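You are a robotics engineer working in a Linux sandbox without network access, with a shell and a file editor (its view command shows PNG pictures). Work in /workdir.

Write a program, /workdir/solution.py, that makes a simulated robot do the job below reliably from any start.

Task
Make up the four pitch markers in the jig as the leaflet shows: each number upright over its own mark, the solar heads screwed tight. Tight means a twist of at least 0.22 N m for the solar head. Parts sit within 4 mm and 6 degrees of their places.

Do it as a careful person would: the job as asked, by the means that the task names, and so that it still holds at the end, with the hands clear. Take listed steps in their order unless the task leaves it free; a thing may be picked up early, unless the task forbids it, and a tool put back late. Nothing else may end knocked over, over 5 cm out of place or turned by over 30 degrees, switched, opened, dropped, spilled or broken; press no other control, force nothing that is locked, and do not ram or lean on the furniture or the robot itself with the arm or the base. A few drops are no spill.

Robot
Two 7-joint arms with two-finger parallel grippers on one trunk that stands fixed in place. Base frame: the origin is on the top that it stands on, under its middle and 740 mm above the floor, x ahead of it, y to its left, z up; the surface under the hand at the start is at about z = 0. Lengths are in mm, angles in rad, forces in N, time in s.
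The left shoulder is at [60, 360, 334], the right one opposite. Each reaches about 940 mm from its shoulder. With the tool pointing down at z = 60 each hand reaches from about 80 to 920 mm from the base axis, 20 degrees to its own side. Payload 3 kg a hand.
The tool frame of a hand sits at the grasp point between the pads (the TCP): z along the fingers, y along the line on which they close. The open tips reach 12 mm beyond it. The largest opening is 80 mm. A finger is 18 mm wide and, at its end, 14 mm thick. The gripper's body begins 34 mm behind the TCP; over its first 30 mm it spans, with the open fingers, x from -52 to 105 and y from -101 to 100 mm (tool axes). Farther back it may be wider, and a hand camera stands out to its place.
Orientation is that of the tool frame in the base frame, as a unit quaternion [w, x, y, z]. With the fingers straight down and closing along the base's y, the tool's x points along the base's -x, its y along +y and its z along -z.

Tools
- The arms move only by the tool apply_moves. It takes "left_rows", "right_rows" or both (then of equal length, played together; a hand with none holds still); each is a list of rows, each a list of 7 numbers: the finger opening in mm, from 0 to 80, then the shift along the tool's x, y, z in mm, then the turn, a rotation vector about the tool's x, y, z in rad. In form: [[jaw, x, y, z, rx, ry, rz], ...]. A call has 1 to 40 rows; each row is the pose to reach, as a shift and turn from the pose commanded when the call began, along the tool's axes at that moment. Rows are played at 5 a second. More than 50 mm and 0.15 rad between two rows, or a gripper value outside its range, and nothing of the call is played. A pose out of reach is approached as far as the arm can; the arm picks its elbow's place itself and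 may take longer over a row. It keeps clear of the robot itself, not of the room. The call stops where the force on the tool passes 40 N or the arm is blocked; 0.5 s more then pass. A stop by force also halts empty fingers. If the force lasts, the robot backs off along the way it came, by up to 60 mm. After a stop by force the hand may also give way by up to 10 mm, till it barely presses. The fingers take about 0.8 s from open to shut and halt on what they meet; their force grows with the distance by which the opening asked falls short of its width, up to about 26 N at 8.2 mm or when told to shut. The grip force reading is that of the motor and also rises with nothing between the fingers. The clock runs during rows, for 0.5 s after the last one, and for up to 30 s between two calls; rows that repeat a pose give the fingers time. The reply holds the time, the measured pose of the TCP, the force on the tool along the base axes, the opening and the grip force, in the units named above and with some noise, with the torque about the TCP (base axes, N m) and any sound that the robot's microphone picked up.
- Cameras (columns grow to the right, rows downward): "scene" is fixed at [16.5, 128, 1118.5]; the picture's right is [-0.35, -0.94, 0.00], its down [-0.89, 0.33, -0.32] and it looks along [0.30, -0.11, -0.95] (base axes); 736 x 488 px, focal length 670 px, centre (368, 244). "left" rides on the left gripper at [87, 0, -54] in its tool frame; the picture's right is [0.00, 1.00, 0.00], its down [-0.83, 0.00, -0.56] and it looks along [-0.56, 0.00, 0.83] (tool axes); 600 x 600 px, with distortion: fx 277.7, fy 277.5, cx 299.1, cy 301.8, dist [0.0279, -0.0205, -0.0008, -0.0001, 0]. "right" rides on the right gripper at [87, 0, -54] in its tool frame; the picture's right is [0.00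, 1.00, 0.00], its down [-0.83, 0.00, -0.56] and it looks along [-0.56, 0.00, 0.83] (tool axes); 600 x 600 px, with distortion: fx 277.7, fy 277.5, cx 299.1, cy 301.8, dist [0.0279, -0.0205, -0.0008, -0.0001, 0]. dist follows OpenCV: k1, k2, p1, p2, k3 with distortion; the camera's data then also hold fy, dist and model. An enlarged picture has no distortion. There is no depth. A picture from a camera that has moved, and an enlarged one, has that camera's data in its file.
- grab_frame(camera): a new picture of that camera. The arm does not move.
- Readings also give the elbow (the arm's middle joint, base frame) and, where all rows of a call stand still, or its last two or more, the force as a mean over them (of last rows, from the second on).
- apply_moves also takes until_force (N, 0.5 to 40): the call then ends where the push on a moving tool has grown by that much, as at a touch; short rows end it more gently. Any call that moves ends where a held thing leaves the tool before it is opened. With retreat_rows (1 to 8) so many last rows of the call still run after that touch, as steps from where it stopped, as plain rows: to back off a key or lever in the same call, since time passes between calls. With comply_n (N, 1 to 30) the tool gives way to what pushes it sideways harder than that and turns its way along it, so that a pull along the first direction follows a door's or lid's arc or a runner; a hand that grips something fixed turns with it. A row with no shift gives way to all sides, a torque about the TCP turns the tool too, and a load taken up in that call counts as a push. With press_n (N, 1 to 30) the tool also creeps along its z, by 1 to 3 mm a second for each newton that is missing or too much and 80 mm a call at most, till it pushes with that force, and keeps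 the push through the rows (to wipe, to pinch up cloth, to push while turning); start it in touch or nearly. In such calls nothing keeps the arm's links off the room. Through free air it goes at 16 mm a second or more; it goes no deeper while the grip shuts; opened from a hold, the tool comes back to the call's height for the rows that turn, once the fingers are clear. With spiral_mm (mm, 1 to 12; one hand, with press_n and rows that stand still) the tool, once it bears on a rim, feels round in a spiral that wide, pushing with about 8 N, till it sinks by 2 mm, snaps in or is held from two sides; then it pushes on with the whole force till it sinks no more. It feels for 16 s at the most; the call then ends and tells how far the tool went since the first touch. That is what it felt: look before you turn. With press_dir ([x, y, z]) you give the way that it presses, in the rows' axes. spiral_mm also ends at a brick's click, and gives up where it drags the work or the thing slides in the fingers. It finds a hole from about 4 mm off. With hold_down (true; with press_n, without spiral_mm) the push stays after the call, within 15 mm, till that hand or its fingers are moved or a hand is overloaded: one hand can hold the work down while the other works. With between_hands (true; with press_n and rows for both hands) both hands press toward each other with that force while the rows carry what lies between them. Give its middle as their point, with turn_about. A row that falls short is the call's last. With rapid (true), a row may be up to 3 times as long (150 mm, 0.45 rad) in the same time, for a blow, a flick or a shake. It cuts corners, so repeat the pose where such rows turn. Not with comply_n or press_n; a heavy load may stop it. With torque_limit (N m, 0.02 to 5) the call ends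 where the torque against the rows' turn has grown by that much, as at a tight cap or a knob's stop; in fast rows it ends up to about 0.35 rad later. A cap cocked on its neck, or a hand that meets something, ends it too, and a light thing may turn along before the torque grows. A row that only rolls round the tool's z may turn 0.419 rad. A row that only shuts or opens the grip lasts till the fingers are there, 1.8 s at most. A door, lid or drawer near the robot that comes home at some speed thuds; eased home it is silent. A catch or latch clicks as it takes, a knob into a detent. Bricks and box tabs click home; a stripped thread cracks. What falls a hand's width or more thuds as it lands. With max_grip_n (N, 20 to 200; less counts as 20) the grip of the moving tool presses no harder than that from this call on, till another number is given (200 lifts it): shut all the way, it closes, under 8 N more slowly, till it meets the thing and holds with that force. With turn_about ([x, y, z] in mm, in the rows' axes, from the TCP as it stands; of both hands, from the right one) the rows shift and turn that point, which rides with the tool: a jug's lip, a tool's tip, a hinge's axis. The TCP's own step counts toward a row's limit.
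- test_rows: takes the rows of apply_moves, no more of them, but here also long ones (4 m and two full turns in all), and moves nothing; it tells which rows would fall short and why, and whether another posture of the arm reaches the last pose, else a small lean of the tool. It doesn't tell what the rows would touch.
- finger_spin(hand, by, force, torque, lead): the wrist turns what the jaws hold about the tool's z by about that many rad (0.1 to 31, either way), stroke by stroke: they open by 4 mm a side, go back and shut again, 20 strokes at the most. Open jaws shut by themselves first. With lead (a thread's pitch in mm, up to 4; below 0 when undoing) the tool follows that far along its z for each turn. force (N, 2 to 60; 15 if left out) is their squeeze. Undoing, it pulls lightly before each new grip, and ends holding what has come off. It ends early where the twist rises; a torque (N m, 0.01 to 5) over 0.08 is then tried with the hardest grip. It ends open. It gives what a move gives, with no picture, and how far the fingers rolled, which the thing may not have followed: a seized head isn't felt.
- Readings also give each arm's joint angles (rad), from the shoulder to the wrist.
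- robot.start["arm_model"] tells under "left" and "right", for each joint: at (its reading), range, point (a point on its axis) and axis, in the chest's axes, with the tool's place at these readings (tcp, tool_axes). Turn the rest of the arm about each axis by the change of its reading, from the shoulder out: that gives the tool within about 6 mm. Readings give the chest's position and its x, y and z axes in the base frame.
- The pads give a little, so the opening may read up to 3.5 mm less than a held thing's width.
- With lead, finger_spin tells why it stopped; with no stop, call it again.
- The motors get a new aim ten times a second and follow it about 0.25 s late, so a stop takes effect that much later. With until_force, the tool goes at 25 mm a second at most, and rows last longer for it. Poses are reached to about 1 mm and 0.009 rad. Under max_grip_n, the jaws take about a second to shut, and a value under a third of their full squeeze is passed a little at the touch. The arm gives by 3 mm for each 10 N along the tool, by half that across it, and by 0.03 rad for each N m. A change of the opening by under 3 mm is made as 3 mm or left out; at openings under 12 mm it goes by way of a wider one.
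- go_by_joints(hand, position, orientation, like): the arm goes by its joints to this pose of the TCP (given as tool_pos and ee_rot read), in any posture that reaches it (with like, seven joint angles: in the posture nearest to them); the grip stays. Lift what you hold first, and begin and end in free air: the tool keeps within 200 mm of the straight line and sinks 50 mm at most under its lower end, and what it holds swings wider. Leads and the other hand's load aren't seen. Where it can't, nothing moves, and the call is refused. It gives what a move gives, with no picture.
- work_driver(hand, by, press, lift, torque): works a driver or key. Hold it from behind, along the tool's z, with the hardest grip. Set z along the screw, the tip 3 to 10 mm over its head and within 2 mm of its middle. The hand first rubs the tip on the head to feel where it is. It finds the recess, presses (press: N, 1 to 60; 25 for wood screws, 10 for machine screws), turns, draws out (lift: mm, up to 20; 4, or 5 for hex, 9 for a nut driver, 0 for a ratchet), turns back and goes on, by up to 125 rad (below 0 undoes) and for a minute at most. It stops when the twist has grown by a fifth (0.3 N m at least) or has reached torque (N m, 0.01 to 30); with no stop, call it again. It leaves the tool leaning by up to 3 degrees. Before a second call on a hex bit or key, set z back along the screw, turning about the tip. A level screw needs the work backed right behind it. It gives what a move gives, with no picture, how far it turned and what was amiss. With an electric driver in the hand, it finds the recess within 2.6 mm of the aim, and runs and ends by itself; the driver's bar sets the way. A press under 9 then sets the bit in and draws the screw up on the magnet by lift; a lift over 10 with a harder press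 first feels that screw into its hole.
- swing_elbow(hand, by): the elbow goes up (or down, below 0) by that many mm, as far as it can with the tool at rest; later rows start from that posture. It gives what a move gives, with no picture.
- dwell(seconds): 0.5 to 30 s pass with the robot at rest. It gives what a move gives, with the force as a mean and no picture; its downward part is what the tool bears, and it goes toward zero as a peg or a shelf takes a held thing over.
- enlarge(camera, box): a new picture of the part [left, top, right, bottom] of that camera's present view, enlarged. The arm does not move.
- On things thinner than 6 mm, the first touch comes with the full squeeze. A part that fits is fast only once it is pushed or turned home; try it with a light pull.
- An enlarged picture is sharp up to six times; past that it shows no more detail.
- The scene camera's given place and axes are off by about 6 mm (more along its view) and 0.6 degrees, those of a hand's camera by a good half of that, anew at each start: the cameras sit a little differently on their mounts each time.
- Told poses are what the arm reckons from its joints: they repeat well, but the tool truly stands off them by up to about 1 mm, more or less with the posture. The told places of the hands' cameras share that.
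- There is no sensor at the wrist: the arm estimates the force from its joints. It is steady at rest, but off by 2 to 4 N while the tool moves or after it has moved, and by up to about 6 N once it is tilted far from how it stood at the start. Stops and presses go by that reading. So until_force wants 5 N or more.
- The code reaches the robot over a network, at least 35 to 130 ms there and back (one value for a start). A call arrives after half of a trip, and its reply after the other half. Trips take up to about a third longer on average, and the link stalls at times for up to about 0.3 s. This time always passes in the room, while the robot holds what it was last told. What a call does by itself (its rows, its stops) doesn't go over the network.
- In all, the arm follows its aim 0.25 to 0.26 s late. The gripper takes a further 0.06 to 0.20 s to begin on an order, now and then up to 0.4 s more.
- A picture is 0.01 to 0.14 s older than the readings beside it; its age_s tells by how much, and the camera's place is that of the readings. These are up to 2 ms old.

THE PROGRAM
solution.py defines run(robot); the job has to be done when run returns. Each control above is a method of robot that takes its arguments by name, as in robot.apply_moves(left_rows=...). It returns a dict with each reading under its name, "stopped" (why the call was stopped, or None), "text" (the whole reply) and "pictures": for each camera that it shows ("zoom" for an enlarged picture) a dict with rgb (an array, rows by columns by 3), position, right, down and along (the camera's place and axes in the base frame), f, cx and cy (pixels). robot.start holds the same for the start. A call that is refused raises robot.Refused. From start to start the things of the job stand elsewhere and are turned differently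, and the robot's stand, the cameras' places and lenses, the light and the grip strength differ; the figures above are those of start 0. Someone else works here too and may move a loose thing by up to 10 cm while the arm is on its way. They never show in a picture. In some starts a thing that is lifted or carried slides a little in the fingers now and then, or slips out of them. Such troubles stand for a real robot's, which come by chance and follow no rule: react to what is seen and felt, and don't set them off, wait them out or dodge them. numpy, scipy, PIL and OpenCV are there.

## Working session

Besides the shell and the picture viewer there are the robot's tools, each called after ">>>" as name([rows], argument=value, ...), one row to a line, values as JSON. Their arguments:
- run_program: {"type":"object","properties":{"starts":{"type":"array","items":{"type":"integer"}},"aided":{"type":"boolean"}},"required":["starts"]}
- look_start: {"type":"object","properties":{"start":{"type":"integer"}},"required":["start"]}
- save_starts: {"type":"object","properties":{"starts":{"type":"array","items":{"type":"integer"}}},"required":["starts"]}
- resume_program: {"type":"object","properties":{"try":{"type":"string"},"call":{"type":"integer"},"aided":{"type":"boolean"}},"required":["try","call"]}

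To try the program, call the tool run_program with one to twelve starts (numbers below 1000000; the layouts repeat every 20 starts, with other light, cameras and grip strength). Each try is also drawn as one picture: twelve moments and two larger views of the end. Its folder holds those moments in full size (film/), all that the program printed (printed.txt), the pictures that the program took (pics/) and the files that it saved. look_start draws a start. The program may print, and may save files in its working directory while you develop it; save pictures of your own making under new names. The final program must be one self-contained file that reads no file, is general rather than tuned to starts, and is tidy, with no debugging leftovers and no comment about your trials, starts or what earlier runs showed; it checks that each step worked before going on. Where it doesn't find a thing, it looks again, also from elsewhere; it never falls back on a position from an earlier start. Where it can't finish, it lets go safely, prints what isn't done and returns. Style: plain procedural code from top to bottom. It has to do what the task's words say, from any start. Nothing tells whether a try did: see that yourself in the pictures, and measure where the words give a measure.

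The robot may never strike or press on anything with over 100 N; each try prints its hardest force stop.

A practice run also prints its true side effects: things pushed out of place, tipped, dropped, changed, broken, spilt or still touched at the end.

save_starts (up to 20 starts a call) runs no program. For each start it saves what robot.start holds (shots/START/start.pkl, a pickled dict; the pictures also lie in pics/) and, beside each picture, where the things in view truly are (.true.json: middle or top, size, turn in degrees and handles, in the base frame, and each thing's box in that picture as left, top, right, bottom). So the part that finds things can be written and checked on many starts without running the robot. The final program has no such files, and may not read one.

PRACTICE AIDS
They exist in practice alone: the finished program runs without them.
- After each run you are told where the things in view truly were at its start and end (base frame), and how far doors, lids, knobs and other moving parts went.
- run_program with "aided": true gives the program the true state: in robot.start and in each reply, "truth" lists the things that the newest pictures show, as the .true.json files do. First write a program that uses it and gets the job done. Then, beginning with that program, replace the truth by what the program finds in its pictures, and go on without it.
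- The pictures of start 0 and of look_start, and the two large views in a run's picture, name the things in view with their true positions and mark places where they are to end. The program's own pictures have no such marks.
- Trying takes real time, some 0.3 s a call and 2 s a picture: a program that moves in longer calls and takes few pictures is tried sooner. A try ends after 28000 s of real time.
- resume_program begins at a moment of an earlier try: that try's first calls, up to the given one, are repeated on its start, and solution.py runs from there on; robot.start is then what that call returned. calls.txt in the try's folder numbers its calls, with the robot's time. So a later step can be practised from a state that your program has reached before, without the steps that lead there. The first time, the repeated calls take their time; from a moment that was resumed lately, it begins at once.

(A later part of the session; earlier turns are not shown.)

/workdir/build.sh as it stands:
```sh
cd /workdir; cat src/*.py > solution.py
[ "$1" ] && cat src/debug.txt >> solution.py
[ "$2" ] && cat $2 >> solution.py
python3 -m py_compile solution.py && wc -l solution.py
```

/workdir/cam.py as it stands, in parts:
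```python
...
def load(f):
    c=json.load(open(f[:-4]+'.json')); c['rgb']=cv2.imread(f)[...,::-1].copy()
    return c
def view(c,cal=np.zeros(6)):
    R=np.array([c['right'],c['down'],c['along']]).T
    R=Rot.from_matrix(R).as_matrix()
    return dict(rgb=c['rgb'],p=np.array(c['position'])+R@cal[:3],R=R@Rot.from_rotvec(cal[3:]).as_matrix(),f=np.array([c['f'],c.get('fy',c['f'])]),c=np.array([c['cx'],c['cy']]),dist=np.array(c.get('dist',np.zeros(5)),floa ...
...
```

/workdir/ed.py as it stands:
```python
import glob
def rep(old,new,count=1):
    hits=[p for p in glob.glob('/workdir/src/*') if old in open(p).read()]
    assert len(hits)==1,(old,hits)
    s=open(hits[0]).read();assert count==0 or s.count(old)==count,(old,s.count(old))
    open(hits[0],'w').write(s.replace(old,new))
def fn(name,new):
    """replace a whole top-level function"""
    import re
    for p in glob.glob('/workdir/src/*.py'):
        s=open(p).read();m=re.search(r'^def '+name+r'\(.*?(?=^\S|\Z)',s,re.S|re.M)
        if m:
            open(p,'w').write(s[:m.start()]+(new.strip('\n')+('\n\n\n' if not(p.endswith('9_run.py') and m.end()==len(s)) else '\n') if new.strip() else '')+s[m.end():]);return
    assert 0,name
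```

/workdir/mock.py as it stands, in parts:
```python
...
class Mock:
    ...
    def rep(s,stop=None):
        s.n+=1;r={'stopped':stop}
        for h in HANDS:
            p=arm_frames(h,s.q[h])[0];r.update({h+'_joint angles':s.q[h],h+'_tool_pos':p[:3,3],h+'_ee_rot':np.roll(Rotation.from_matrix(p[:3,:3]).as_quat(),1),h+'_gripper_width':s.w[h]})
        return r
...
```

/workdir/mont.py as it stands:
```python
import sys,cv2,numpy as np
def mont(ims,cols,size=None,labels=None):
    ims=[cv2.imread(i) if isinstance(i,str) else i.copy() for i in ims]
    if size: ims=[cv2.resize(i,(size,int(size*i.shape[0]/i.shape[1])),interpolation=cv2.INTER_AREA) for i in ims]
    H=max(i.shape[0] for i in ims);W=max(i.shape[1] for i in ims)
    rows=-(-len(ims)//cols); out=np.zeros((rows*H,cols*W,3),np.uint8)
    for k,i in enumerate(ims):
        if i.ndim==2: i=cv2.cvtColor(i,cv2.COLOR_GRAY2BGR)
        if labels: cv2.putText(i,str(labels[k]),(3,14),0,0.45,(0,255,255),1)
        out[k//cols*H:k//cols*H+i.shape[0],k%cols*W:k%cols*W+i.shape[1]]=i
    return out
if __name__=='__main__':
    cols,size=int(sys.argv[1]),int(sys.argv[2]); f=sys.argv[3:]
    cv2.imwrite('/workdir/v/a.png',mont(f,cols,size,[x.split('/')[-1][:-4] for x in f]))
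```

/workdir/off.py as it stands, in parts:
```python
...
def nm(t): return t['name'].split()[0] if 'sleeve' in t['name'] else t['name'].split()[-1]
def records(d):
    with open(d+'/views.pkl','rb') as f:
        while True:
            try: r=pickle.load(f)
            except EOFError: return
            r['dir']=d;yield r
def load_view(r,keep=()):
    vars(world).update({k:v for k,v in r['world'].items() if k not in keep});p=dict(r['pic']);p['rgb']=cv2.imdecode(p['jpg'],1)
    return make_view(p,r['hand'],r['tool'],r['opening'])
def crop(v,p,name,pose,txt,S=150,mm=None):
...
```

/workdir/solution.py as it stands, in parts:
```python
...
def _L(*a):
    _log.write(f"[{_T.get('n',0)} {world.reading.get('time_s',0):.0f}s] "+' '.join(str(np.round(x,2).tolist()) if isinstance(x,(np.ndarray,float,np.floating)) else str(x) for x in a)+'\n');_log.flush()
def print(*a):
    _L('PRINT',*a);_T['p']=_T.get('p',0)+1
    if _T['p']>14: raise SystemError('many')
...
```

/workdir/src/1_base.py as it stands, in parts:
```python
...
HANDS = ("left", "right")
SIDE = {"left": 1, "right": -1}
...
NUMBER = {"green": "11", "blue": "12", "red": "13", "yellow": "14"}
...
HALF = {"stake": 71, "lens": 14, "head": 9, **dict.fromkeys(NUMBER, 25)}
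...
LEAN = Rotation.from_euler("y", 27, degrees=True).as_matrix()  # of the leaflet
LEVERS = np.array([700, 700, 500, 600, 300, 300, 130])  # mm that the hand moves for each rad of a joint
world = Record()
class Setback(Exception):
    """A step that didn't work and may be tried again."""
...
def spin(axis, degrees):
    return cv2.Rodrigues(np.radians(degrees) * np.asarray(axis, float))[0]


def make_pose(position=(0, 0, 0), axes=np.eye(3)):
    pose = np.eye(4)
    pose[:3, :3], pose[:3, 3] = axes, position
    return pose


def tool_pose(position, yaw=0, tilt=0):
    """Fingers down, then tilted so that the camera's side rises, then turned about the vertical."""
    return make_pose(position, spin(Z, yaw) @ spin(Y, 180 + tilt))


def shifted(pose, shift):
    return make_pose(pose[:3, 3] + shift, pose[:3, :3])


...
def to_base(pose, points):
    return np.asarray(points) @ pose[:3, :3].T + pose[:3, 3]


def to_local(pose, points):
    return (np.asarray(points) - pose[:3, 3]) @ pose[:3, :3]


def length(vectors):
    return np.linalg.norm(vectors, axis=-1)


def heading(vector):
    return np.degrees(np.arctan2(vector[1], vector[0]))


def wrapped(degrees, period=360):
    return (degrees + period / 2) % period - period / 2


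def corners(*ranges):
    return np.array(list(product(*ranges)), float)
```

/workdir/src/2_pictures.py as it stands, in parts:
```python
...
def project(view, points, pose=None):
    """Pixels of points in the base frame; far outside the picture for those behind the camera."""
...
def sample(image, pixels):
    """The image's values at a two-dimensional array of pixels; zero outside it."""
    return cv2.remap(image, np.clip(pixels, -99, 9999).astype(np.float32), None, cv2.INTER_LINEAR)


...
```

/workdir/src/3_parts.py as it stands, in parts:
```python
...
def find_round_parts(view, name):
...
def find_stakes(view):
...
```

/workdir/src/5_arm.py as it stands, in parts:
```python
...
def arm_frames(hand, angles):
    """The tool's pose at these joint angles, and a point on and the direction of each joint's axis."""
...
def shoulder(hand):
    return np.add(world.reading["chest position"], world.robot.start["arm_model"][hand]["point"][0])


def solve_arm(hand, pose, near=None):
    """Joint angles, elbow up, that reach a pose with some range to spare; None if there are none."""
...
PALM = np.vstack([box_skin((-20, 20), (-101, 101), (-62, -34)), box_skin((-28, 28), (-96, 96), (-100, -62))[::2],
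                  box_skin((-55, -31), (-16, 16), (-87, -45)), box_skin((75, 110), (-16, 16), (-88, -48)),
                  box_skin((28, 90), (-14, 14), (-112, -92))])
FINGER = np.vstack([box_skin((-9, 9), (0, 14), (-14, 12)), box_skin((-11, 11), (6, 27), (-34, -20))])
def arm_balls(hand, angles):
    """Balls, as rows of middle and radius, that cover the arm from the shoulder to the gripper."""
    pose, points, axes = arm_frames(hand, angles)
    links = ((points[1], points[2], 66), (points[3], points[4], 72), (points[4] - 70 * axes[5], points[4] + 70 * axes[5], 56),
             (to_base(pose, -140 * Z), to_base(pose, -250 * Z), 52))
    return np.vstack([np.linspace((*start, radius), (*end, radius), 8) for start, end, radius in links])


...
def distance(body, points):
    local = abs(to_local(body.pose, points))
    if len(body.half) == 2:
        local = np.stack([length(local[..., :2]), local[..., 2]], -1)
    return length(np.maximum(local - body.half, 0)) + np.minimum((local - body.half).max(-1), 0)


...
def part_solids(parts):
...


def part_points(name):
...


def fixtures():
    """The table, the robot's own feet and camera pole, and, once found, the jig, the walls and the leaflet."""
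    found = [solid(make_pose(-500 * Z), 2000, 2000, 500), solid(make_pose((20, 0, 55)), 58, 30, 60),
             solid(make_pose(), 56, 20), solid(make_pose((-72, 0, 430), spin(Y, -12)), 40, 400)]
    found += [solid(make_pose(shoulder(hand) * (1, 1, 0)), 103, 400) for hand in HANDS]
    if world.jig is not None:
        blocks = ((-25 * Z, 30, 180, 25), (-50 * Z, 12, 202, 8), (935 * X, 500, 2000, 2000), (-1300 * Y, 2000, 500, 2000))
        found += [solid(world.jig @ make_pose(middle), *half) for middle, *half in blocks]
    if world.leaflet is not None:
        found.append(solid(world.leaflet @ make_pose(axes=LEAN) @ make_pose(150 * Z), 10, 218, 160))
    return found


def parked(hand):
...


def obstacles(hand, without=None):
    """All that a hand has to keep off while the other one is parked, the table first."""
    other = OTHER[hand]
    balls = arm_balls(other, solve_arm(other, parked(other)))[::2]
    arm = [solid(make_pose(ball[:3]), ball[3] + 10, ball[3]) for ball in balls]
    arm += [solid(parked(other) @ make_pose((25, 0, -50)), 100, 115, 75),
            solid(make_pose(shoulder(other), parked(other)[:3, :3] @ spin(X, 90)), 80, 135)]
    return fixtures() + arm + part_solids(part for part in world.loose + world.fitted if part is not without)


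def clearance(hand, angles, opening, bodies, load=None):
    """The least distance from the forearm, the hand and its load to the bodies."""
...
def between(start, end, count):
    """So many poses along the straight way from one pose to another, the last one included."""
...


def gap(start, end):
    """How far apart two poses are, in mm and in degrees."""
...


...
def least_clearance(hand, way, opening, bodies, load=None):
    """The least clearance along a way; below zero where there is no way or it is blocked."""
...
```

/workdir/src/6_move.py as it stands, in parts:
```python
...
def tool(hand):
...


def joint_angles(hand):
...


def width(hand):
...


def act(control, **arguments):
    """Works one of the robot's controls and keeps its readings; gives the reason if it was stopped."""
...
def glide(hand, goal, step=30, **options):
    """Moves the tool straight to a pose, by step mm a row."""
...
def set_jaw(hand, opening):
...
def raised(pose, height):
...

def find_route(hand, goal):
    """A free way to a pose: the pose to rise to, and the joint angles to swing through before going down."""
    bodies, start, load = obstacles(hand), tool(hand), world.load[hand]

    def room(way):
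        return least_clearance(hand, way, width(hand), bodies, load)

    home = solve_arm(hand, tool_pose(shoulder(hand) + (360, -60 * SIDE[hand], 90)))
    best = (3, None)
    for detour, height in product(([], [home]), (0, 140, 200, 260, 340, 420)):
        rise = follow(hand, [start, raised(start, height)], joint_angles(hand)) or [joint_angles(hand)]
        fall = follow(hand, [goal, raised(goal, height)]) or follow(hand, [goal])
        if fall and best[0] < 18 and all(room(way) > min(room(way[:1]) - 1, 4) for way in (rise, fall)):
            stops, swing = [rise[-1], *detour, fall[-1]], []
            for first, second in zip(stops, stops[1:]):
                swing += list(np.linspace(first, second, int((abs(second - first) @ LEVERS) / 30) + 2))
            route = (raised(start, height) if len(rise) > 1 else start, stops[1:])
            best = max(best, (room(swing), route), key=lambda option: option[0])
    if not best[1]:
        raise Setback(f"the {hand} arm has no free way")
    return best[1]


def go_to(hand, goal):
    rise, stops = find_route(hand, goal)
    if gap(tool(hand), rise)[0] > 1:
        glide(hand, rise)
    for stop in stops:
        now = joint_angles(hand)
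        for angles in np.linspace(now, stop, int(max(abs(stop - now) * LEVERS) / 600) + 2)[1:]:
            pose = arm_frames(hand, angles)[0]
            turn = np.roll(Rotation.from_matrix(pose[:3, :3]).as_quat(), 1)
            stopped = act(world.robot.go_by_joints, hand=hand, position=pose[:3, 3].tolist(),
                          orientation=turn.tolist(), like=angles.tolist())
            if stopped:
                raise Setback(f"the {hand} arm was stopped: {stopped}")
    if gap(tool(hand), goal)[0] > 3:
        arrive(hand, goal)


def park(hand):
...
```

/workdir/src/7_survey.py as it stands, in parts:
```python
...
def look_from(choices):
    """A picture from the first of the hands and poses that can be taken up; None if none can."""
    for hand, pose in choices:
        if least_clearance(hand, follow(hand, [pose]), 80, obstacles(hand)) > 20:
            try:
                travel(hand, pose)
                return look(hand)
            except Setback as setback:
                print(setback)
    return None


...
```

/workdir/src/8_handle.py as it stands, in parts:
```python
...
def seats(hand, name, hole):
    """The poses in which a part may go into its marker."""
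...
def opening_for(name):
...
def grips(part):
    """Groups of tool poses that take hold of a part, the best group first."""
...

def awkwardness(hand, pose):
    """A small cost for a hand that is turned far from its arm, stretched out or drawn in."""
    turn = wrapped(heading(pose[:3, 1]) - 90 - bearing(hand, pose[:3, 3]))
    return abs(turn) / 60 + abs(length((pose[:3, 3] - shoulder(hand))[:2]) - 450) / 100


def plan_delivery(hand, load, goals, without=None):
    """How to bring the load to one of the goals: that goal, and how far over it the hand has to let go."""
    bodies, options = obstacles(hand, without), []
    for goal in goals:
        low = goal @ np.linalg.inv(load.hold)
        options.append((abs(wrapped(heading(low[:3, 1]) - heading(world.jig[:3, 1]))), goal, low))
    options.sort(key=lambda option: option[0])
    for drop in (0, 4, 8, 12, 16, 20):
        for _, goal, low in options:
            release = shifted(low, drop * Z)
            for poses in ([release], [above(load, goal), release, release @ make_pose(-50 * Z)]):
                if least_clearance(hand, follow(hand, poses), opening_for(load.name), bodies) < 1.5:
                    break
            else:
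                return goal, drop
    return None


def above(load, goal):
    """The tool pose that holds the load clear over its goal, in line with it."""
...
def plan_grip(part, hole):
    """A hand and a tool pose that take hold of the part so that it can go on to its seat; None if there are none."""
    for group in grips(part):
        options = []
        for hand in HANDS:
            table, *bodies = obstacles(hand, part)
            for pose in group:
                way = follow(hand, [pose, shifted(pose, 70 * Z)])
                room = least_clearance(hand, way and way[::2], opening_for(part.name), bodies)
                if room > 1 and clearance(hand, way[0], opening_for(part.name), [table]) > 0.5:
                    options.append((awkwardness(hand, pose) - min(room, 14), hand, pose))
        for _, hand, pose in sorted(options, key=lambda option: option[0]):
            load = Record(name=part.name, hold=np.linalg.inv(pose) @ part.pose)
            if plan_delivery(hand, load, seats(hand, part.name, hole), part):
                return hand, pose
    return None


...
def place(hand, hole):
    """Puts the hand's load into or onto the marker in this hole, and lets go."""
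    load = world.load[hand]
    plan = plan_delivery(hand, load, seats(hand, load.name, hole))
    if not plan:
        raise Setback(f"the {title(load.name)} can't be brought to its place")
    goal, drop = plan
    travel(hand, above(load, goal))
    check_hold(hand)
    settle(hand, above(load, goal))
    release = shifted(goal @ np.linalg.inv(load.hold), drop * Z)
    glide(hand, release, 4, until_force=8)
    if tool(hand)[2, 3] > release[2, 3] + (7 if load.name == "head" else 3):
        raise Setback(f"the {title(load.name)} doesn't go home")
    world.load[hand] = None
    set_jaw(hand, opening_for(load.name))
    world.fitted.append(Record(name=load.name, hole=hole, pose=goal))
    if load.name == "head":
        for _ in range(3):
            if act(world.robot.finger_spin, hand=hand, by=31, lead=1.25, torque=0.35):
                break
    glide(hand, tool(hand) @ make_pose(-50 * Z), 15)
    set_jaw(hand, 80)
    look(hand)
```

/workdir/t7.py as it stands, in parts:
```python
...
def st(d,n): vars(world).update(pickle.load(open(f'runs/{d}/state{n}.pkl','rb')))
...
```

```bash
cd /workdir && python3 - <<'EOF'
from ed import *
fn('solid','''
def solid(pose, *half, padded=False):
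    """A box with three half sizes, or a cylinder with a radius and half a height. A padded one may be grazed."""
    return Record(pose=pose, half=half, padded=padded)
''')
rep("103, 400) for hand in HANDS]","103, 400, padded=True) for hand in HANDS]")
rep("spin(X, 90)), 80, 135)]","spin(X, 90)), 80, 135, padded=True)]")
fn('clearance','''
def clearances(hand, way, opening, bodies, load=None):
    """For each body, how near the forearm, the hand and its load come to it on a way; 40 stands for far."""
    finger = FINGER + opening / 2 * Y
    points = np.vstack([PALM, finger, finger * (1, -1, 1)] + ([to_base(load.hold, part_points(load.name))] if load else []))
    poses = [arm_frames(hand, angles)[0] for angles in way]
    balls = np.vstack([arm_balls(hand, angles)[7:] for angles in way])
    middles, skins = (np.array([to_base(pose, local) for pose in poses]) for local in (-40 * Z, points))
    found = []
    for body in bodies:
        least = min((distance(body, balls[:, :3]) - balls[:, 3]).min(),
                    distance(body, skins[distance(body, middles) < 170]).min(initial=40))
        found.append(40 if body.padded and least > 0 else least)
    return np.array(found)
''')
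fn('least_clearance','')
fn('follow','''
def follow(hand, poses, near=None, partly=False):
    """Joint angles in small steps along the straight way through the poses.

    Where the arm can't follow to the end there are none, unless a part of the way will do.
    """
    steps, way = poses[:1], []
    for start, end in zip(poses, poses[1:]):
        steps += between(start, end, int(max(np.divide(gap(start, end), (24, 10)))) + 1)
    for pose in steps:
        near = solve_arm(hand, pose, near)
        if near is None:
            return way if partly else []
        way.append(near)
    return way


def awkwardness(hand, way, room):
    """A cost for a way that comes close to things or takes joints near their ends."""
    low, high = np.transpose(world.robot.start["arm_model"][hand]["range"])
    return 4 * np.exp(-room / 6).sum() + (((2 * np.array(way) - low - high) / (high - low)) ** 6).max(0).sum()
''')
fn('find_route','''
def find_route(hand, goal):
    """A free way to a pose, as joint angles: the hand rises to the first, swings to the last and goes down."""
    bodies, start, now = obstacles(hand), tool(hand), joint_angles(hand)

    def room(way):
        return clearances(hand, way, width(hand), bodies, world.load[hand])

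    home = solve_arm(hand, tool_pose(shoulder(hand) + (360, -60 * SIDE[hand], 90)))
    best = (2, None)
    for detour, height in product(([], [home]), (0, 140, 200, 260, 340, 420)):
        rise = [now] + follow(hand, [start, raised(start, height)], now, partly=True)[1:]
        fall = follow(hand, [goal, raised(goal, height)], partly=True)
        if fall and all(((room(way) > 3) | (room(way[:1]) < 4)).all() for way in (rise, fall)):
            stops = [rise[-1], *detour, fall[-1]]
            swing = np.vstack([np.linspace(first, second, int((abs(second - first) @ LEVERS) / 40) + 2)
                               for first, second in zip(stops, stops[1:])])
            best = max(best, (room(swing).min(), stops), key=lambda option: option[0])
            if best[0] > 18:
                break
    if not best[1]:
        raise Setback(f"the {hand} arm has no free way")
    return best[1]
''')
rep('''    rise, stops = find_route(hand, goal)
    if gap(tool(hand), rise)[0] > 1:
        glide(hand, rise)
''','''    first, *stops = find_route(hand, goal)
    height = arm_frames(hand, first)[0][2, 3]
    if height > tool(hand)[2, 3] + 8:
        glide(hand, raised(tool(hand), height))
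''')
rep('''        if least_clearance(hand, follow(hand, [pose]), 80, obstacles(hand)) > 20:
''','''        way = follow(hand, [pose])
        if way and clearances(hand, way, 80, obstacles(hand)).min() > 20:
''')
fn('plan_delivery','''
def plan_delivery(hand, load, goals, without=None):
    """How best to bring the load to one of the goals, and how far over it to let go; None if there is no way."""
    bodies, opening, options = obstacles(hand, without), opening_for(load.name), []
    for goal in goals:
        for drop in range(0, 21, 4):
            release = shifted(goal @ np.linalg.inv(load.hold), drop * Z)
            way = follow(hand, [release])
            if way and clearances(hand, way, opening, bodies).min() < 1.5:
                continue
            way = way and follow(hand, [above(load, goal), release, release @ make_pose(-50 * Z)])
            if way and (room := clearances(hand, way, opening, bodies)).min() > 1:
                turned = abs(wrapped(heading(release[:3, 1]) - heading(world.jig[:3, 1])))
                options.append(Record(goal=goal, drop=drop, cost=awkwardness(hand, way, room) + drop / 4 + turned / 400))
            break
    return min(options, key=lambda option: option.cost, default=None)
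''')
s=open('src/8_handle.py').read();a=s.index('def awkwardness');b=s.index('def plan_delivery');open('src/8_handle.py','w').write(s[:a]+s[b:])
rep('''            table, *bodies = obstacles(hand, part)
            for pose in group:
                way = follow(hand, [pose, shifted(pose, 70 * Z)])
                room = least_clearance(hand, way and way[::2], opening_for(part.name), bodies)
                if room > 1 and clearance(hand, way[0], opening_for(part.name), [table]) > 0.5:
                    options.append((awkwardness(hand, pose) - min(room, 14), hand, pose))
''','''            bodies = obstacles(hand, part)
            for pose in group:
                way = follow(hand, [pose, shifted(pose, 70 * Z)])
                if way and (room := clearances(hand, way, opening_for(part.name), bodies)).min() > 0.8:
                    options.append((awkwardness(hand, way, room), hand, pose))
''')
EOF
export OMP_NUM_THREADS=1; time python3 mock.py 0 14
```

```text
multiprocessing.pool.RemoteTraceback: 
"""
Traceback (most recent call last):
  File "/workdir/mock.py", line 49, in trial
    goal,drop=plan_delivery(hand,ld,seats(hand,name,hole));travel(hand,above(ld,goal));arrive(hand,shifted(goal@np.linalg.inv(ld.hold),drop*Z));world.load[hand]=None
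    ^^^^^^^^^
TypeError: cannot unpack non-iterable types.SimpleNamespace object
"""

The above exception was the direct cause of the following exception:

Traceback (most recent call last):
  File "/workdir/mock.py", line 59, in <module>
    for r in Pool(2).imap(trial,range(int(sys.argv[1]),int(sys.argv[2]))): print(r,flush=True)
             ~~~~~~~~~~~~^^^^^^^^^^^^^^^^^^^^^^^^^^^^^^^^^^^^^^^^^^^^^^^^
TypeError: cannot unpack non-iterable types.SimpleNamespace object

real	0m0.652s
user	0m0.814s
sys	0m0.071s
```

```bash
cd /workdir && python3 - <<'EOF'
from ed import *
rep("    goal, drop = plan\n","    goal, drop = plan.goal, plan.drop\n")
s=open('mock.py').read().replace("goal,drop=plan_delivery(hand,ld,seats(hand,name,hole));","pl=plan_delivery(hand,ld,seats(hand,name,hole));goal,drop=pl.goal,pl.drop;");open('mock.py','w').write(s)
EOF
export OMP_NUM_THREADS=1; time python3 mock.py 0 14
```

```text
0 [374.0, 30.0] [568.0, -62.0] 37s bl30/8 ye15/12 le15/0 le-15/0 le15/0 **head[654.0, -361.0]>-45 the right arm has no free way+**
1 [324.0, -20.0] [566.0, -91.0] 39s st15/0 **green[59.0, 153.0]>135 the right arm has no free way** re15/12 ye15/12 le-15/0 le42/0 he15/0 he42/0
2 [374.0, -120.0] [570.0, -57.0] 36s st30/0 st15/0 le42/0 le15/0 le30/0 he-15/0
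3 [374.0, -220.0] [566.0, -160.0] 39s st0/12 gr15/12 re15/12 le15/0 he42/0 he15/0
4 [374.0, 180.0] [585.0, 275.0] 45s gr15/12 ye15/12
5 [374.0, 80.0] [606.0, 83.0] 37s st-15/0 re-30/8 **yellow[84.0, 185.0]>-135 the right arm has no free way** le30/0 he30/0
6 [324.0, -20.0] [523.0, -46.0] 36s gr15/12 le15/0
7 [374.0, 30.0] [612.0, 85.0] 33s bl15/12 ye15/12 he15/0
8 [374.0, -70.0] [618.0, -106.0] 39s gr15/12 re42/4 le15/0 he30/0 he15/0
9 [324.0, 180.0] [519.0, 201.0] 74s st15/0 gr15/12 **blue[581.0, -50.0]>45 nogrip** le15/0 le15/0 le15/0 he15/0
10 [374.0, 180.0] [564.0, 246.0] 35s st15/0 **lens[709.0, -45.0]>45 the right arm has no free way** he0/16
11 [274.0, -120.0] [484.0, -100.0] 40s bl30/8 le15/0 le15/0 **lens[658.0, -395.0]>-135 nogrip** he42/0 he30/0
12 [374.0, -120.0] [615.0, -182.0] 37s st15/0 gr15/12 re-15/12 le30/0 he15/0 he15/0
13 [374.0, 180.0] [609.0, 242.0] 35s st30/0 ye15/12 le15/0
real	4m59.047s
user	9m21.121s
sys	0m0.507s
```

```bash
cd /workdir && python3 - <<'EOF'
from ed import *
rep('''    for detour, height in product(([], [home]), (0, 140, 200, 260, 340, 420)):
        rise = [now] + follow(hand, [start, raised(start, height)], now, partly=True)[1:]
        fall = follow(hand, [goal, raised(goal, height)], partly=True)
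''','''    for slant, detour, height in product((0, 0.8), ([], [home]), (0, 140, 200, 260, 340, 420)):
        rise = [now] + follow(hand, [start, raised(start, height, slant)], now, partly=True)[1:]
        fall = follow(hand, [goal, raised(goal, height, slant)], partly=True)
''')
fn('raised','''
def raised(pose, height, slant=0):
    """The pose lifted to a height; with a slant, also drawn toward the open space in front of the robot."""
    inward = ((420, 0, 0) - pose[:3, 3]) * (1, 1, 0)
    return shifted(pose, max(height - pose[2, 3], 0) * (Z + slant * inward / max(length(inward), 200)))
''')
rep('''    height = arm_frames(hand, first)[0][2, 3]
    if height > tool(hand)[2, 3] + 8:
        glide(hand, raised(tool(hand), height))
''','''    lift = (arm_frames(hand, first)[0] - tool(hand))[:3, 3]
    if length(lift) > 8:
        glide(hand, shifted(tool(hand), lift))
''')
rep("for drop in range(0, 21, 4):","for drop in range(0, 1 if load.name == \"head\" else 21, 4):")
EOF
./build.sh debug
```

```text
1153 solution.py
```

>>> run_program(starts=[7,4], aided=true)

```text
start 7: the program ran to its end; ended at 541 s after 292 calls; force stops 0; side effects: none; picture: runs/017_start7/film.png
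truly, at the start (base frame, mm): marker stake middle [404.0, 290.0, 28.0], turned -102.0 degrees; green number sleeve middle [71.0, 170.0, 25.0], turned 42.0 degrees; marker lens middle [166.0, -250.0, 14.0], turned -160.0 degrees; marker stake middle [394.0, 241.0, 28.0], turned -102.0 degrees; blue number sleeve middle [175.0, 172.0, 25.0], turned 175.0 degrees; marker lens middle [249.0, -371.0, 14.0], turned -64.0 degrees; marker stake middle [384.0, 192.0, 28.0], turned -102.0 degrees; red number sleeve middle [101.0, 53.0, 25.0], turned -111.0 degrees; marker lens middle [412.0, -65.0, 14.0], turned 158.0 degrees; marker stake middle [374.0, 143.0, 28.0], turned -102.0 degrees; yellow number sleeve middle [424.0, 9.0, 25.0], turned -62.0 degrees; marker lens middle [365.0, -532.0, 14.0], turned -177.0 degrees; solar head middle [36.0, -209.0, 9.0], turned 65.0 degrees; solar head middle [330.0, -362.0, 9.0], turned -174.0 degrees; solar head middle [437.0, -306.0, 9.0], turned -4.0 degrees; solar head middle [416.0, -146.0, 9.0], turned -155.0 degrees
truly, at the end (base frame, mm): marker stake middle [274.0, 65.0, 73.0], turned 90.0 degrees; green number sleeve middle [274.0, 65.0, 80.0], turned 102.0 degrees; marker lens middle [166.0, -250.0, 14.0], turned -160.0 degrees; marker stake middle [274.0, -115.0, 73.0], turned 90.0 degrees; blue number sleeve middle [274.0, -25.0, 80.0], turned 130.0 degrees; marker lens middle [274.0, -26.0, 119.0], turned -109.0 degrees; marker stake middle [274.0, -205.0, 73.0], turned 90.0 degrees; red number sleeve middle [273.0, -115.0, 80.0], turned -126.0 degrees; marker lens middle [274.0, -115.0, 119.0], turned 158.0 degrees; marker stake middle [274.0, -25.0, 73.0], turned 0.0 degrees; yellow number sleeve middle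 [274.0, -205.0, 80.0], turned 28.0 degrees; marker lens middle [275.0, 66.0, 119.0], turned -162.0 degrees; solar head middle [36.0, -209.0, 9.0], turned 65.0 degrees; solar head middle [330.0, -362.0, 9.0], turned -174.0 degrees; solar head middle [437.0, -306.0, 9.0], turned -4.0 degrees; solar head middle [416.0, -146.0, 9.0], turned -155.0 degrees

start 4: the program ran to its end; ended at 400 s after 208 calls; force stops 0; side effects: none; picture: runs/017_start4/film.png
truly, at the start (base frame, mm): marker stake middle [433.0, 424.0, 28.0], turned -67.0 degrees; green number sleeve middle [427.0, -261.0, 25.0], turned 34.0 degrees; marker lens middle [517.0, -223.0, 14.0], turned -161.0 degrees; marker stake middle [452.0, 377.0, 28.0], turned -67.0 degrees; blue number sleeve middle [443.0, 24.0, 25.0], turned -99.0 degrees; marker lens middle [276.0, -90.0, 14.0], turned 111.0 degrees; marker stake middle [471.0, 331.0, 28.0], turned -67.0 degrees; red number sleeve middle [265.0, 34.0, 25.0], turned 146.0 degrees; marker lens middle [482.0, -48.0, 14.0], turned 77.0 degrees; marker stake middle [490.0, 285.0, 28.0], turned -67.0 degrees; yellow number sleeve middle [506.0, 156.0, 25.0], turned 4.0 degrees; marker lens middle [567.0, -295.0, 14.0], turned -107.0 degrees; solar head middle [234.0, -204.0, 9.0], turned 172.0 degrees; solar head middle [316.0, -290.0, 9.0], turned 40.0 degrees; solar head middle [470.0, -413.0, 9.0], turned 104.0 degrees; marker leaflet middle [678.0, -27.0, 133.0], turned -96.0 degrees
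truly, at the end (base frame, mm): marker stake middle [374.0, 115.0, 73.0], turned 180.0 degrees; green number sleeve middle [373.0, 115.0, 80.0], turned 20.0 degrees; marker lens middle [517.0, -223.0, 14.0], turned -161.0 degrees; marker stake middle [374.0, -155.0, 73.0], turned 0.0 degrees; blue number sleeve middle [374.0, 25.0, 80.0], turned 126.0 degrees; marker lens middle [276.0, -90.0, 14.0], turned 111.0 degrees; marker stake middle [374.0, -65.0, 73.0], turned 91.0 degrees; red number sleeve middle [374.0, -65.0, 80.0], turned 162.0 degrees; marker lens middle [482.0, -48.0, 14.0], turned 77.0 degrees; marker stake middle [374.0, 25.0, 73.0], turned 90.0 degrees; yellow number sleeve middle [550.0, -38.0, 22.0], turned -71.0 degrees; marker lens middle [567.0, -295.0, 14.0], turned -107.0 degrees; solar head middle [234.0, -204.0, 9.0], turned 172.0 degrees; solar head middle [166.0, -115.0, 9.0], turned 91.0 degrees; solar head middle [316.0, -290.0, 9.0], turned 40.0 degrees; solar head middle [470.0, -413.0, 9.0], turned 104.0 degrees
```

```bash
cd /workdir; cat > rep.py <<'EOF'
import sys,glob,re,json
ds=sorted(glob.glob('runs/*'));n=sys.argv[1] if len(sys.argv)>1 else ds[-1][5:8]
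for d in ds:
    if d[5:8]!=n: continue
    print('==',d);last=None;prev=[0,0,0];done=0
    for l in open(d+'/log.txt'):
        done+='DONE' in l
        m=re.search(r'held (\[.*?\])',l);show=re.search('PRINT|CRASH|REFUSED|END|^\\w+Error|NOTE',l)
        if 'GRIP' in l: prev=[0,0,0]
        if m:
            v=json.loads(m[1]);show=show or max(abs(a-b) for a,b in zip(v,prev))>2.2;prev=v
        if 'stopped' in l and not re.search('as much as was asked|torque asked',l): show=True
        if show and l.split(']',1)[-1]!=last: print(done,re.sub(r' F \[.*?\]','',l.strip())[:260]);last=l.split(']',1)[-1]
EOF
python3 rep.py
```

```text
== runs/017_start4
7 [203 387s]   apply place/travel/go_to/glide l [504.6, 156.0, 235.6] w 0.0 held [-111.1, -108.5, 192.7] tilt 90 {'stopped': 'stopped in row 5 (left hand): the held thing left the tool; the commanded pose is now the measured one', 'heard': 'thud', 'stopped in ro
7 [203 390s] PRINT the sleeve 14 slipped out of the fingers
7 [206 393s] PRINT no sleeve 14 can be reached
7 [206 393s] PRINT the sleeve 14 couldn't be fitted
7 [208 400s] END 65.54
== runs/017_start7
11 [290 522s] PRINT no lens can be reached
11 [290 522s] PRINT the lens couldn't be fitted
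11 [292 541s] END 96.17
```

```bash
cd /workdir && grep -E "^\[(19[89]|20.) " runs/017_start4/log.txt | cut -c1-330; grep -h SEE runs/017_start7/log.txt | tail -3;  grep -h GRIP runs/017_start7/log.txt | uniq | cut -c1-120|tail -9; cat > t8.py <<'EOF'
from t7 import *
st('017_start7',290)
p=[p for p in world.loose if p.name=='lens'][0];B=obstacles('right',p)
for g in grips(p):
  for hand in HANDS:
    B=obstacles(hand,p);o=[]
    for pose in g:
        w=follow(hand,[pose]);w2=follow(hand,[pose,shifted(pose,70*Z)])
        if w: o.append((round(heading(pose[:3,1])-90),round(clearances(hand,w2 or w,54,B).min()),len(w2)))
    print(hand,round(g[0][2,0],2),[x for x in o if x[1]>-8])
EOF
python3 t8.py
```

```text
[198 377s]   apply pick/arrive/glide l [505.8, 155.1, 77.5] F [0.0, 1.0, 0.0] w 58.0  
[199 380s]   apply pick/arrive/glide l [505.9, 155.3, 45.0] F [0.3, 1.1, 0.4] w 58.0  
[200 383s]   apply pick/settle/arrive/glide l [505.9, 155.3, 45.2] F [0.3, 1.1, 0.4] w 58.0  
[201 384s]   apply pick/set_jaw l [506.2, 155.6, 45.5] F [1.8, 0.7, 1.1] w 42.8  
[202 385s]   apply pick/arrive/glide l [505.7, 156.2, 115.3] F [1.8, 1.1, 0.1] w 42.8 held [-0.1, -0.7, -0.2] tilt 1 
[203 387s]   apply place/travel/go_to/glide l [504.6, 156.0, 235.6] F [1.5, -0.2, -0.6] w 0.0 held [-111.1, -108.5, 192.7] tilt 90 {'stopped': 'stopped in row 5 (left hand): the held thing left the tool; the commanded pose is now the measured one', 'heard': 'thud', 'stopped in row 5 (left hand)': 'the held thing left the tool; t
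[203 390s] PRINT the sleeve 14 slipped out of the fingers
[204 390s]   go_by look_down_on/look_from/travel/go_to l [528.7, 155.7, 259.1] F [-1.2, 1.4, -1.5] w 0.0  
[206 393s]   SEE yellow(L):0.82/1.1 head:0.94/1.2 lens:0.92/1.0 lens:0.76/0.8 head:0.63/1.7
[206 393s] GRIP yellow [550.62, -38.83, 21.8] [0.94, 0.34, -0.0] None 0.14
[206 393s] PRINT no sleeve 14 can be reached
[206 393s] GRIP yellow [550.62, -38.83, 21.8] [0.94, 0.34, -0.0] None 0.14
[206 393s] PRINT no sleeve 14 can be reached
[206 393s] GRIP yellow [550.62, -38.83, 21.8] [0.94, 0.34, -0.0] None 0.14
[206 393s] PRINT no sleeve 14 can be reached
[206 393s] PRINT the sleeve 14 couldn't be fitted
[207 393s]   go_by park/go_to l [583.5, 330.0, 504.6] F [1.5, 0.4, -0.3] w 0.0  
[208 398s]   go_by park/go_to l [449.7, 470.3, 754.6] F [0.0, 1.4, 1.1] w 0.0  
[208 400s] END 65.54
[229 420s]   SEE head:0.97/0.4 lens:0.97/0.8
[253 462s]   SEE lens:1.00/0.6 lens:0.79/1.1 head:0.62/0.6
[274 497s]   SEE head:0.99/0.7 lens:0.99/0.4
[202 367s] GRIP yellow [424.06, 9.15, 25.0] [-0.0, 0.0, 1.0] ('left', -135, -0.0) 2.49
[224 410s] GRIP lens [364.3, -533.35, 14.0] [0.0, -0.0, 1.0] ('right', 30, -0.0) 1.02
[245 445s] GRIP lens [246.63, -372.31, 14.0] [0.0, 0.0, 1.0] ('left', 0, 0.5) 2.24
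[270 488s] GRIP lens [165.08, -249.42, 14.0] [0.0, -0.0, 1.0] None 3.14
[270 488s] GRIP lens [411.69, -65.29, 14.0] [0.0, 0.0, 1.0] ('left', -45, -0.0) 1.78
[290 522s] GRIP lens [165.08, -249.42, 14.0] [0.0, -0.0, 1.0] None 3.29
[290 522s] GRIP lens [165.08, -249.42, 14.0] [0.0, -0.0, 1.0] None 3.33
[290 522s] GRIP lens [165.08, -249.42, 14.0] [0.0, -0.0, 1.0] None 3.39
[290 522s] GRIP lens [165.08, -249.42, 14.0] [0.0, -0.0, 1.0] None 3.38
left -0.0 []
right -0.0 []
left 0.26 []
right 0.26 []
left -0.26 [(-105, -1, 4)]
right -0.26 []
left 0.5 []
right 0.5 []
left -0.5 []
right -0.5 []
left 0.67 []
right 0.67 []
```

```bash
cd /workdir && cat > x1.py <<'EOF'
def survey():
    def probe(hand,poses,tag,jaw=68):
        st=tool(hand);rows=[[jaw,*p[:3,3],*cv2.Rodrigues(p[:3,:3])[0][:,0]] for p in [np.linalg.inv(st)@q for q in poses]]
        _L(tag,world.robot.test_rows(**{hand+'_rows':np.array(rows).tolist()})['text'].split('(',1)[-1][:90])
    park('right');park('left')
    for tag,rel,w in (('facing',make_pose(axes=spin(Y,180)@spin(Z,90)),53),('45',make_pose(axes=spin(Y,180)@spin(Z,90)@spin(Y,45)),49),('-45',make_pose(axes=spin(Y,180)@spin(Z,90)@spin(Y,-45)),27)):
        best=[]
        for r in range(0,360,30):
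            d=Z-rel[:3,2];A=make_pose((480,0,380),spin(Y,r)@Rotation.align_vectors([-Y],[d])[0].as_matrix());B=A@rel
            a=follow('left',[A]);b=follow('right',[B@make_pose(-90*Z),B])
            if a and b: best.append((awkwardness('left',a,np.array([40]))+awkwardness('right',b,np.array([40])),r,A,B))
        _L(tag,[(round(x[0],1),x[1]) for x in best]);_,r,A,B=min(best,key=lambda x:x[0])
        def gj(h,p):
            q=solve_arm(h,p)
            for s in np.linspace(joint_angles(h),q,4)[1:]:
                P=arm_frames(h,s)[0];act(world.robot.go_by_joints,hand=h,position=P[:3,3].tolist(),orientation=np.roll(Rotation.from_matrix(P[:3,:3]).as_quat(),1).tolist(),like=s.tolist())
        gj('left',A);set_jaw('left',w);gj('right',B@make_pose(-90*Z));set_jaw('right',68)
        probe('right',[B@make_pose(-z*Z) for z in range(60,-12,-3)],tag)
        glide('right',B@make_pose(-9*Z),8);_L(to_local(B,tool('right')[:3,3]));world.robot.grab_frame(camera='scene');glide('right',B@make_pose(-90*Z))
        gj('right',parked('right'));gj('left',parked('left'))
    raise SystemError
EOF
./build.sh debug x1.py
```

```text
1174 solution.py
```

>>> run_program(starts=[4], aided=true)

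```text
start 4: the program ran to its end; ended at 89 s after 56 calls; force stops 0; side effects: none; picture: runs/018_start4/film.png
truly, at the start (base frame, mm): marker stake middle [433.0, 424.0, 28.0], turned -67.0 degrees; green number sleeve middle [427.0, -261.0, 25.0], turned 34.0 degrees; marker lens middle [517.0, -223.0, 14.0], turned -161.0 degrees; marker stake middle [452.0, 377.0, 28.0], turned -67.0 degrees; blue number sleeve middle [443.0, 24.0, 25.0], turned -99.0 degrees; marker lens middle [276.0, -90.0, 14.0], turned 111.0 degrees; marker stake middle [471.0, 331.0, 28.0], turned -67.0 degrees; red number sleeve middle [265.0, 34.0, 25.0], turned 146.0 degrees; marker lens middle [482.0, -48.0, 14.0], turned 77.0 degrees; marker stake middle [490.0, 285.0, 28.0], turned -67.0 degrees; yellow number sleeve middle [506.0, 156.0, 25.0], turned 4.0 degrees; marker lens middle [567.0, -295.0, 14.0], turned -107.0 degrees; solar head middle [234.0, -204.0, 9.0], turned 172.0 degrees; solar head middle [316.0, -290.0, 9.0], turned 40.0 degrees; solar head middle [470.0, -413.0, 9.0], turned 104.0 degrees; marker leaflet middle [678.0, -27.0, 133.0], turned -96.0 degrees
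truly, at the end (base frame, mm): marker stake middle [433.0, 424.0, 28.0], turned -67.0 degrees; green number sleeve middle [427.0, -261.0, 25.0], turned 34.0 degrees; marker lens middle [517.0, -223.0, 14.0], turned -161.0 degrees; marker stake middle [452.0, 377.0, 28.0], turned -67.0 degrees; blue number sleeve middle [443.0, 24.0, 25.0], turned -99.0 degrees; marker lens middle [276.0, -90.0, 14.0], turned 111.0 degrees; marker stake middle [471.0, 331.0, 28.0], turned -67.0 degrees; red number sleeve middle [265.0, 34.0, 25.0], turned 146.0 degrees; marker lens middle [482.0, -48.0, 14.0], turned 77.0 degrees; marker stake middle [490.0, 285.0, 28.0], turned -67.0 degrees; yellow number sleeve middle [506.0, 156.0, 25.0], turned 4.0 degrees; marker lens middle [567.0, -295.0, 14.0], turned -107.0 degrees; solar head middle [234.0, -204.0, 9.0], turned 172.0 degrees; solar head middle [316.0, -290.0, 9.0], turned 40.0 degrees; solar head middle [470.0, -413.0, 9.0], turned 104.0 degrees
CRASH
```

```bash
cd /workdir && grep -v "go_by survey" runs/018_start4/log.txt | head -28| cut -c1-200; python3 mont.py 3 400 $(ls runs/018_start4/pics/*scene.png | tail -n +2)
```

```text
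[2 4s] facing [(np.float64(1.0), 30), (np.float64(1.0), 60), (np.float64(0.9), 120), (np.float64(0.4), 150), (np.float64(0.3), 180), (np.float64(0.3), 210), (np.float64(0.3), 240), (np.float64(0.3), 2
[6 9s]   apply survey/set_jaw l [479.9, 0.2, 380.0] F [0.1, 0.8, 1.8] w 52.9  
[10 16s]   apply survey/set_jaw r [480.1, -89.9, 379.7] F [1.8, -4.9, 0.8] w 68.0  
[11 17s] facing every row is in reach
[12 17s]   apply survey/glide r [480.1, -9.5, 380.5] F [0.1, -4.7, -0.8] w 68.0  
[12 20s] [-0.34, 0.38, -9.5]
[14 20s]   apply survey/glide r [479.8, -89.9, 379.8] F [1.5, -2.4, -1.3] w 68.0  
[20 32s] 45 [(np.float64(1.7), 60), (np.float64(1.3), 120), (np.float64(0.4), 150), (np.float64(0.1), 180), (np.float64(0.1), 210), (np.float64(0.1), 240), (np.float64(0.1), 270), (np.float64(0.2), 30
[24 37s]   apply survey/set_jaw l [479.6, -0.1, 380.1] F [-1.7, 0.3, 1.1] w 49.0  
[28 42s]   apply survey/set_jaw r [509.9, -83.5, 397.0] F [1.1, -3.1, 0.6] w 68.0  
[29 44s] 45 every row is in reach
[30 44s]   apply survey/glide r [483.3, -8.1, 381.9] F [1.9, -4.5, 0.5] w 68.0  
[30 47s] [-0.42, -0.0, -8.94]
[32 47s]   apply survey/glide r [509.5, -82.6, 397.3] F [1.7, -2.9, 1.7] w 68.0  
[38 57s] -45 [(np.float64(0.7), 30), (np.float64(1.0), 60), (np.float64(0.8), 120), (np.float64(0.5), 150), (np.float64(0.5), 180)]
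[42 63s]   apply survey/set_jaw l [479.8, 0.1, 380.5] F [-2.7, -1.1, 1.8] w 27.0  
[46 71s]   apply survey/set_jaw r [497.1, -83.2, 349.8] F [0.6, -3.1, 1.1] w 68.0  
[47 72s] -45 every row is in reach
[48 72s]   apply survey/glide r [481.7, -8.7, 377.4] F [1.4, -4.6, 0.8] w 68.0  
[48 75s] [-0.46, -0.17, -9.22]
[50 75s]   apply survey/glide r [497.2, -82.6, 350.6] F [1.1, -2.6, 0.2] w 68.0  
[56 89s] CRASH Traceback (most recent call last):
  File "solution.py", line 1151, in run
    try: _run(_Robot(robot))
         ~~~~^^^^^^^^^^^^^^^
  File "solution.py", line 1079, in run
    colours = survey()
  File "solution.py", line 1174, in survey
```

View /workdir/v/a.png

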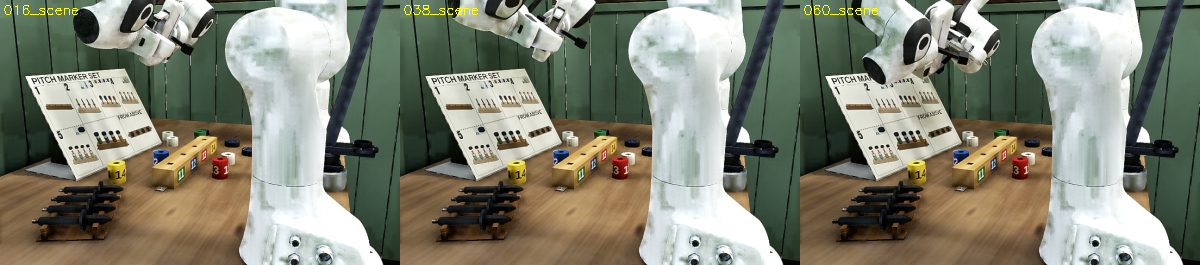

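```bash
cd /workdir
python3 - <<'EOF'
from ed import *
fn('find_parts','''
def find_parts(view):
    """The loose parts that a picture shows. Of two finds that overlap in it, the better one counts."""
    found = [part for name in HALF for part in (find_stakes(view) if name == "stake" else find_round_parts(view, name))]
    parts = []
    for part in sorted(found, key=lambda part: -part.score - 0.25 * (part.name in NUMBER)):
        sight = np.linspace(view.pose[:3, 3], 1.3 * part.pose[:3, 3] - 0.3 * view.pose[:3, 3], 200)
        if part.score > 0.6 and all(distance(body, sight).min() > 0 for body in part_solids(parts + world.fitted)):
            parts.append(part)
    return parts
''')
fn('on_table','''
def on_table(view, points):
    """Which points lie over the table, are seen steeply enough, and don't show against the leaflet or the robot."""
    x, y, _ = np.moveaxis(to_local(world.jig, points), -1, 0)
    clear = np.ones_like(view.free)
    sheet = to_base(world.leaflet, corners((0,), np.linspace(-210, 210, 9), np.linspace(0, 297, 9)) @ LEAN.T)
    cv2.fillConvexPoly(clear, cv2.convexHull(project(view, sheet).astype(np.int32)), 0)
    clear = (sample(clear, project(view, points)) > 0) | (to_local(world.leaflet, points)[..., 0] < -4)
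    feet = length(np.stack([np.maximum(points[..., 0] - 60, 0), abs(points[..., 1]) - 360], -1)) < 95
    rays = view.pose[:3, 3] - points
    steep = rays[..., 2] > 0.5 * length(rays)
    return (x < 450) & (points[..., 0] > -20) & (abs(y) < 645) & clear & steep & ~feet & (length(points[..., :2]) > 70)
''')
EOF
cat > t9.py <<'EOF'
from off import *
from multiprocessing import Pool
def one(r):
    v=load_view(r);P=find_parts(v);T=r['truth'];bad=[];sc=[];tag=f"{r['dir'][5:8]}/{r['dir'][14:]}/{r['n']}"
    for p in P:
        m=[t for t in T if nm(t)==p.name and length(t['centre']-p.pose[:3,3])<12]
        L=p.name!='stake' and abs(p.pose[2,2])<.9;ok=bool(m) and (p.name=='stake' or L==(20<m[0]['tilt']<160))
        sc.append((p.name+'L'*int(L),bool(ok),p.score))
        if not ok: bad.append(crop(v,p.pose[:3,3],p.name,p.pose,f'{tag}\nFP {p.name} {p.score:.2f}',120))
    for t in T:
        c=np.array(t['centre'],float)
        if nm(t) in HALF and c[2]<50 and not any(p.name==nm(t) and length(c-p.pose[:3,3])<12 for p in P):
            u=project(v,c);ray=v.pose[:3,3]-c
            if (u>100).all() and (u<[500,370]).all() and length(ray)<300: bad.append(crop(v,c,nm(t),None,f'{tag}\nmiss {nm(t)}',120))
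    return sc,bad
if __name__=='__main__':
    R=[]
    for d in sys.argv[1:]:
        rs=list(records(d));w=[r['world'] for r in rs if r['step']][0]
        for r in rs:
            if not r['step']: r['world']=w
            if 'place' not in r['who'] and 'check' not in str(r['who']) and (r['step'] or r['n']%2): R.append(r)
    o=Pool(2).map(one,R);sc=sum((x[0] for x in o),[]);bad=sum((x[1] for x in o),[])
    print(len(R),len(bad))
    for k in sorted({s[:2] for s in sc}): x=[s[2] for s in sc if s[:2]==k];print(k,len(x),np.percentile(x,[0,5,50,100]).round(2))
    cv2.imwrite('v/a.png',mont(bad[:72],12))
EOF
export OMP_NUM_THREADS=1; time python3 t9.py runs/012* runs/017*
```

```text
88 16
('blue', True) 40 [0.67 0.69 0.81 0.94]
('green', True) 32 [0.61 0.68 0.87 0.97]
('head', True) 104 [0.62 0.66 0.94 0.99]
('headL', False) 5 [0.64 0.65 0.67 0.82]
('lens', True) 120 [0.6  0.67 0.87 1.  ]
('lensL', False) 1 [0.64 0.64 0.64 0.64]
('red', True) 27 [0.69 0.73 0.92 0.99]
('stake', False) 2 [0.64 0.64 0.66 0.67]
('stake', True) 111 [0.6  0.64 0.84 0.97]
('yellow', True) 26 [0.61 0.67 0.91 0.99]
('yellowL', False) 1 [0.67 0.67 0.67 0.67]
('yellowL', True) 1 [0.8 0.8 0.8 0.8]
real	1m7.043s
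user	2m8.867s
sys	0m0.838s
```

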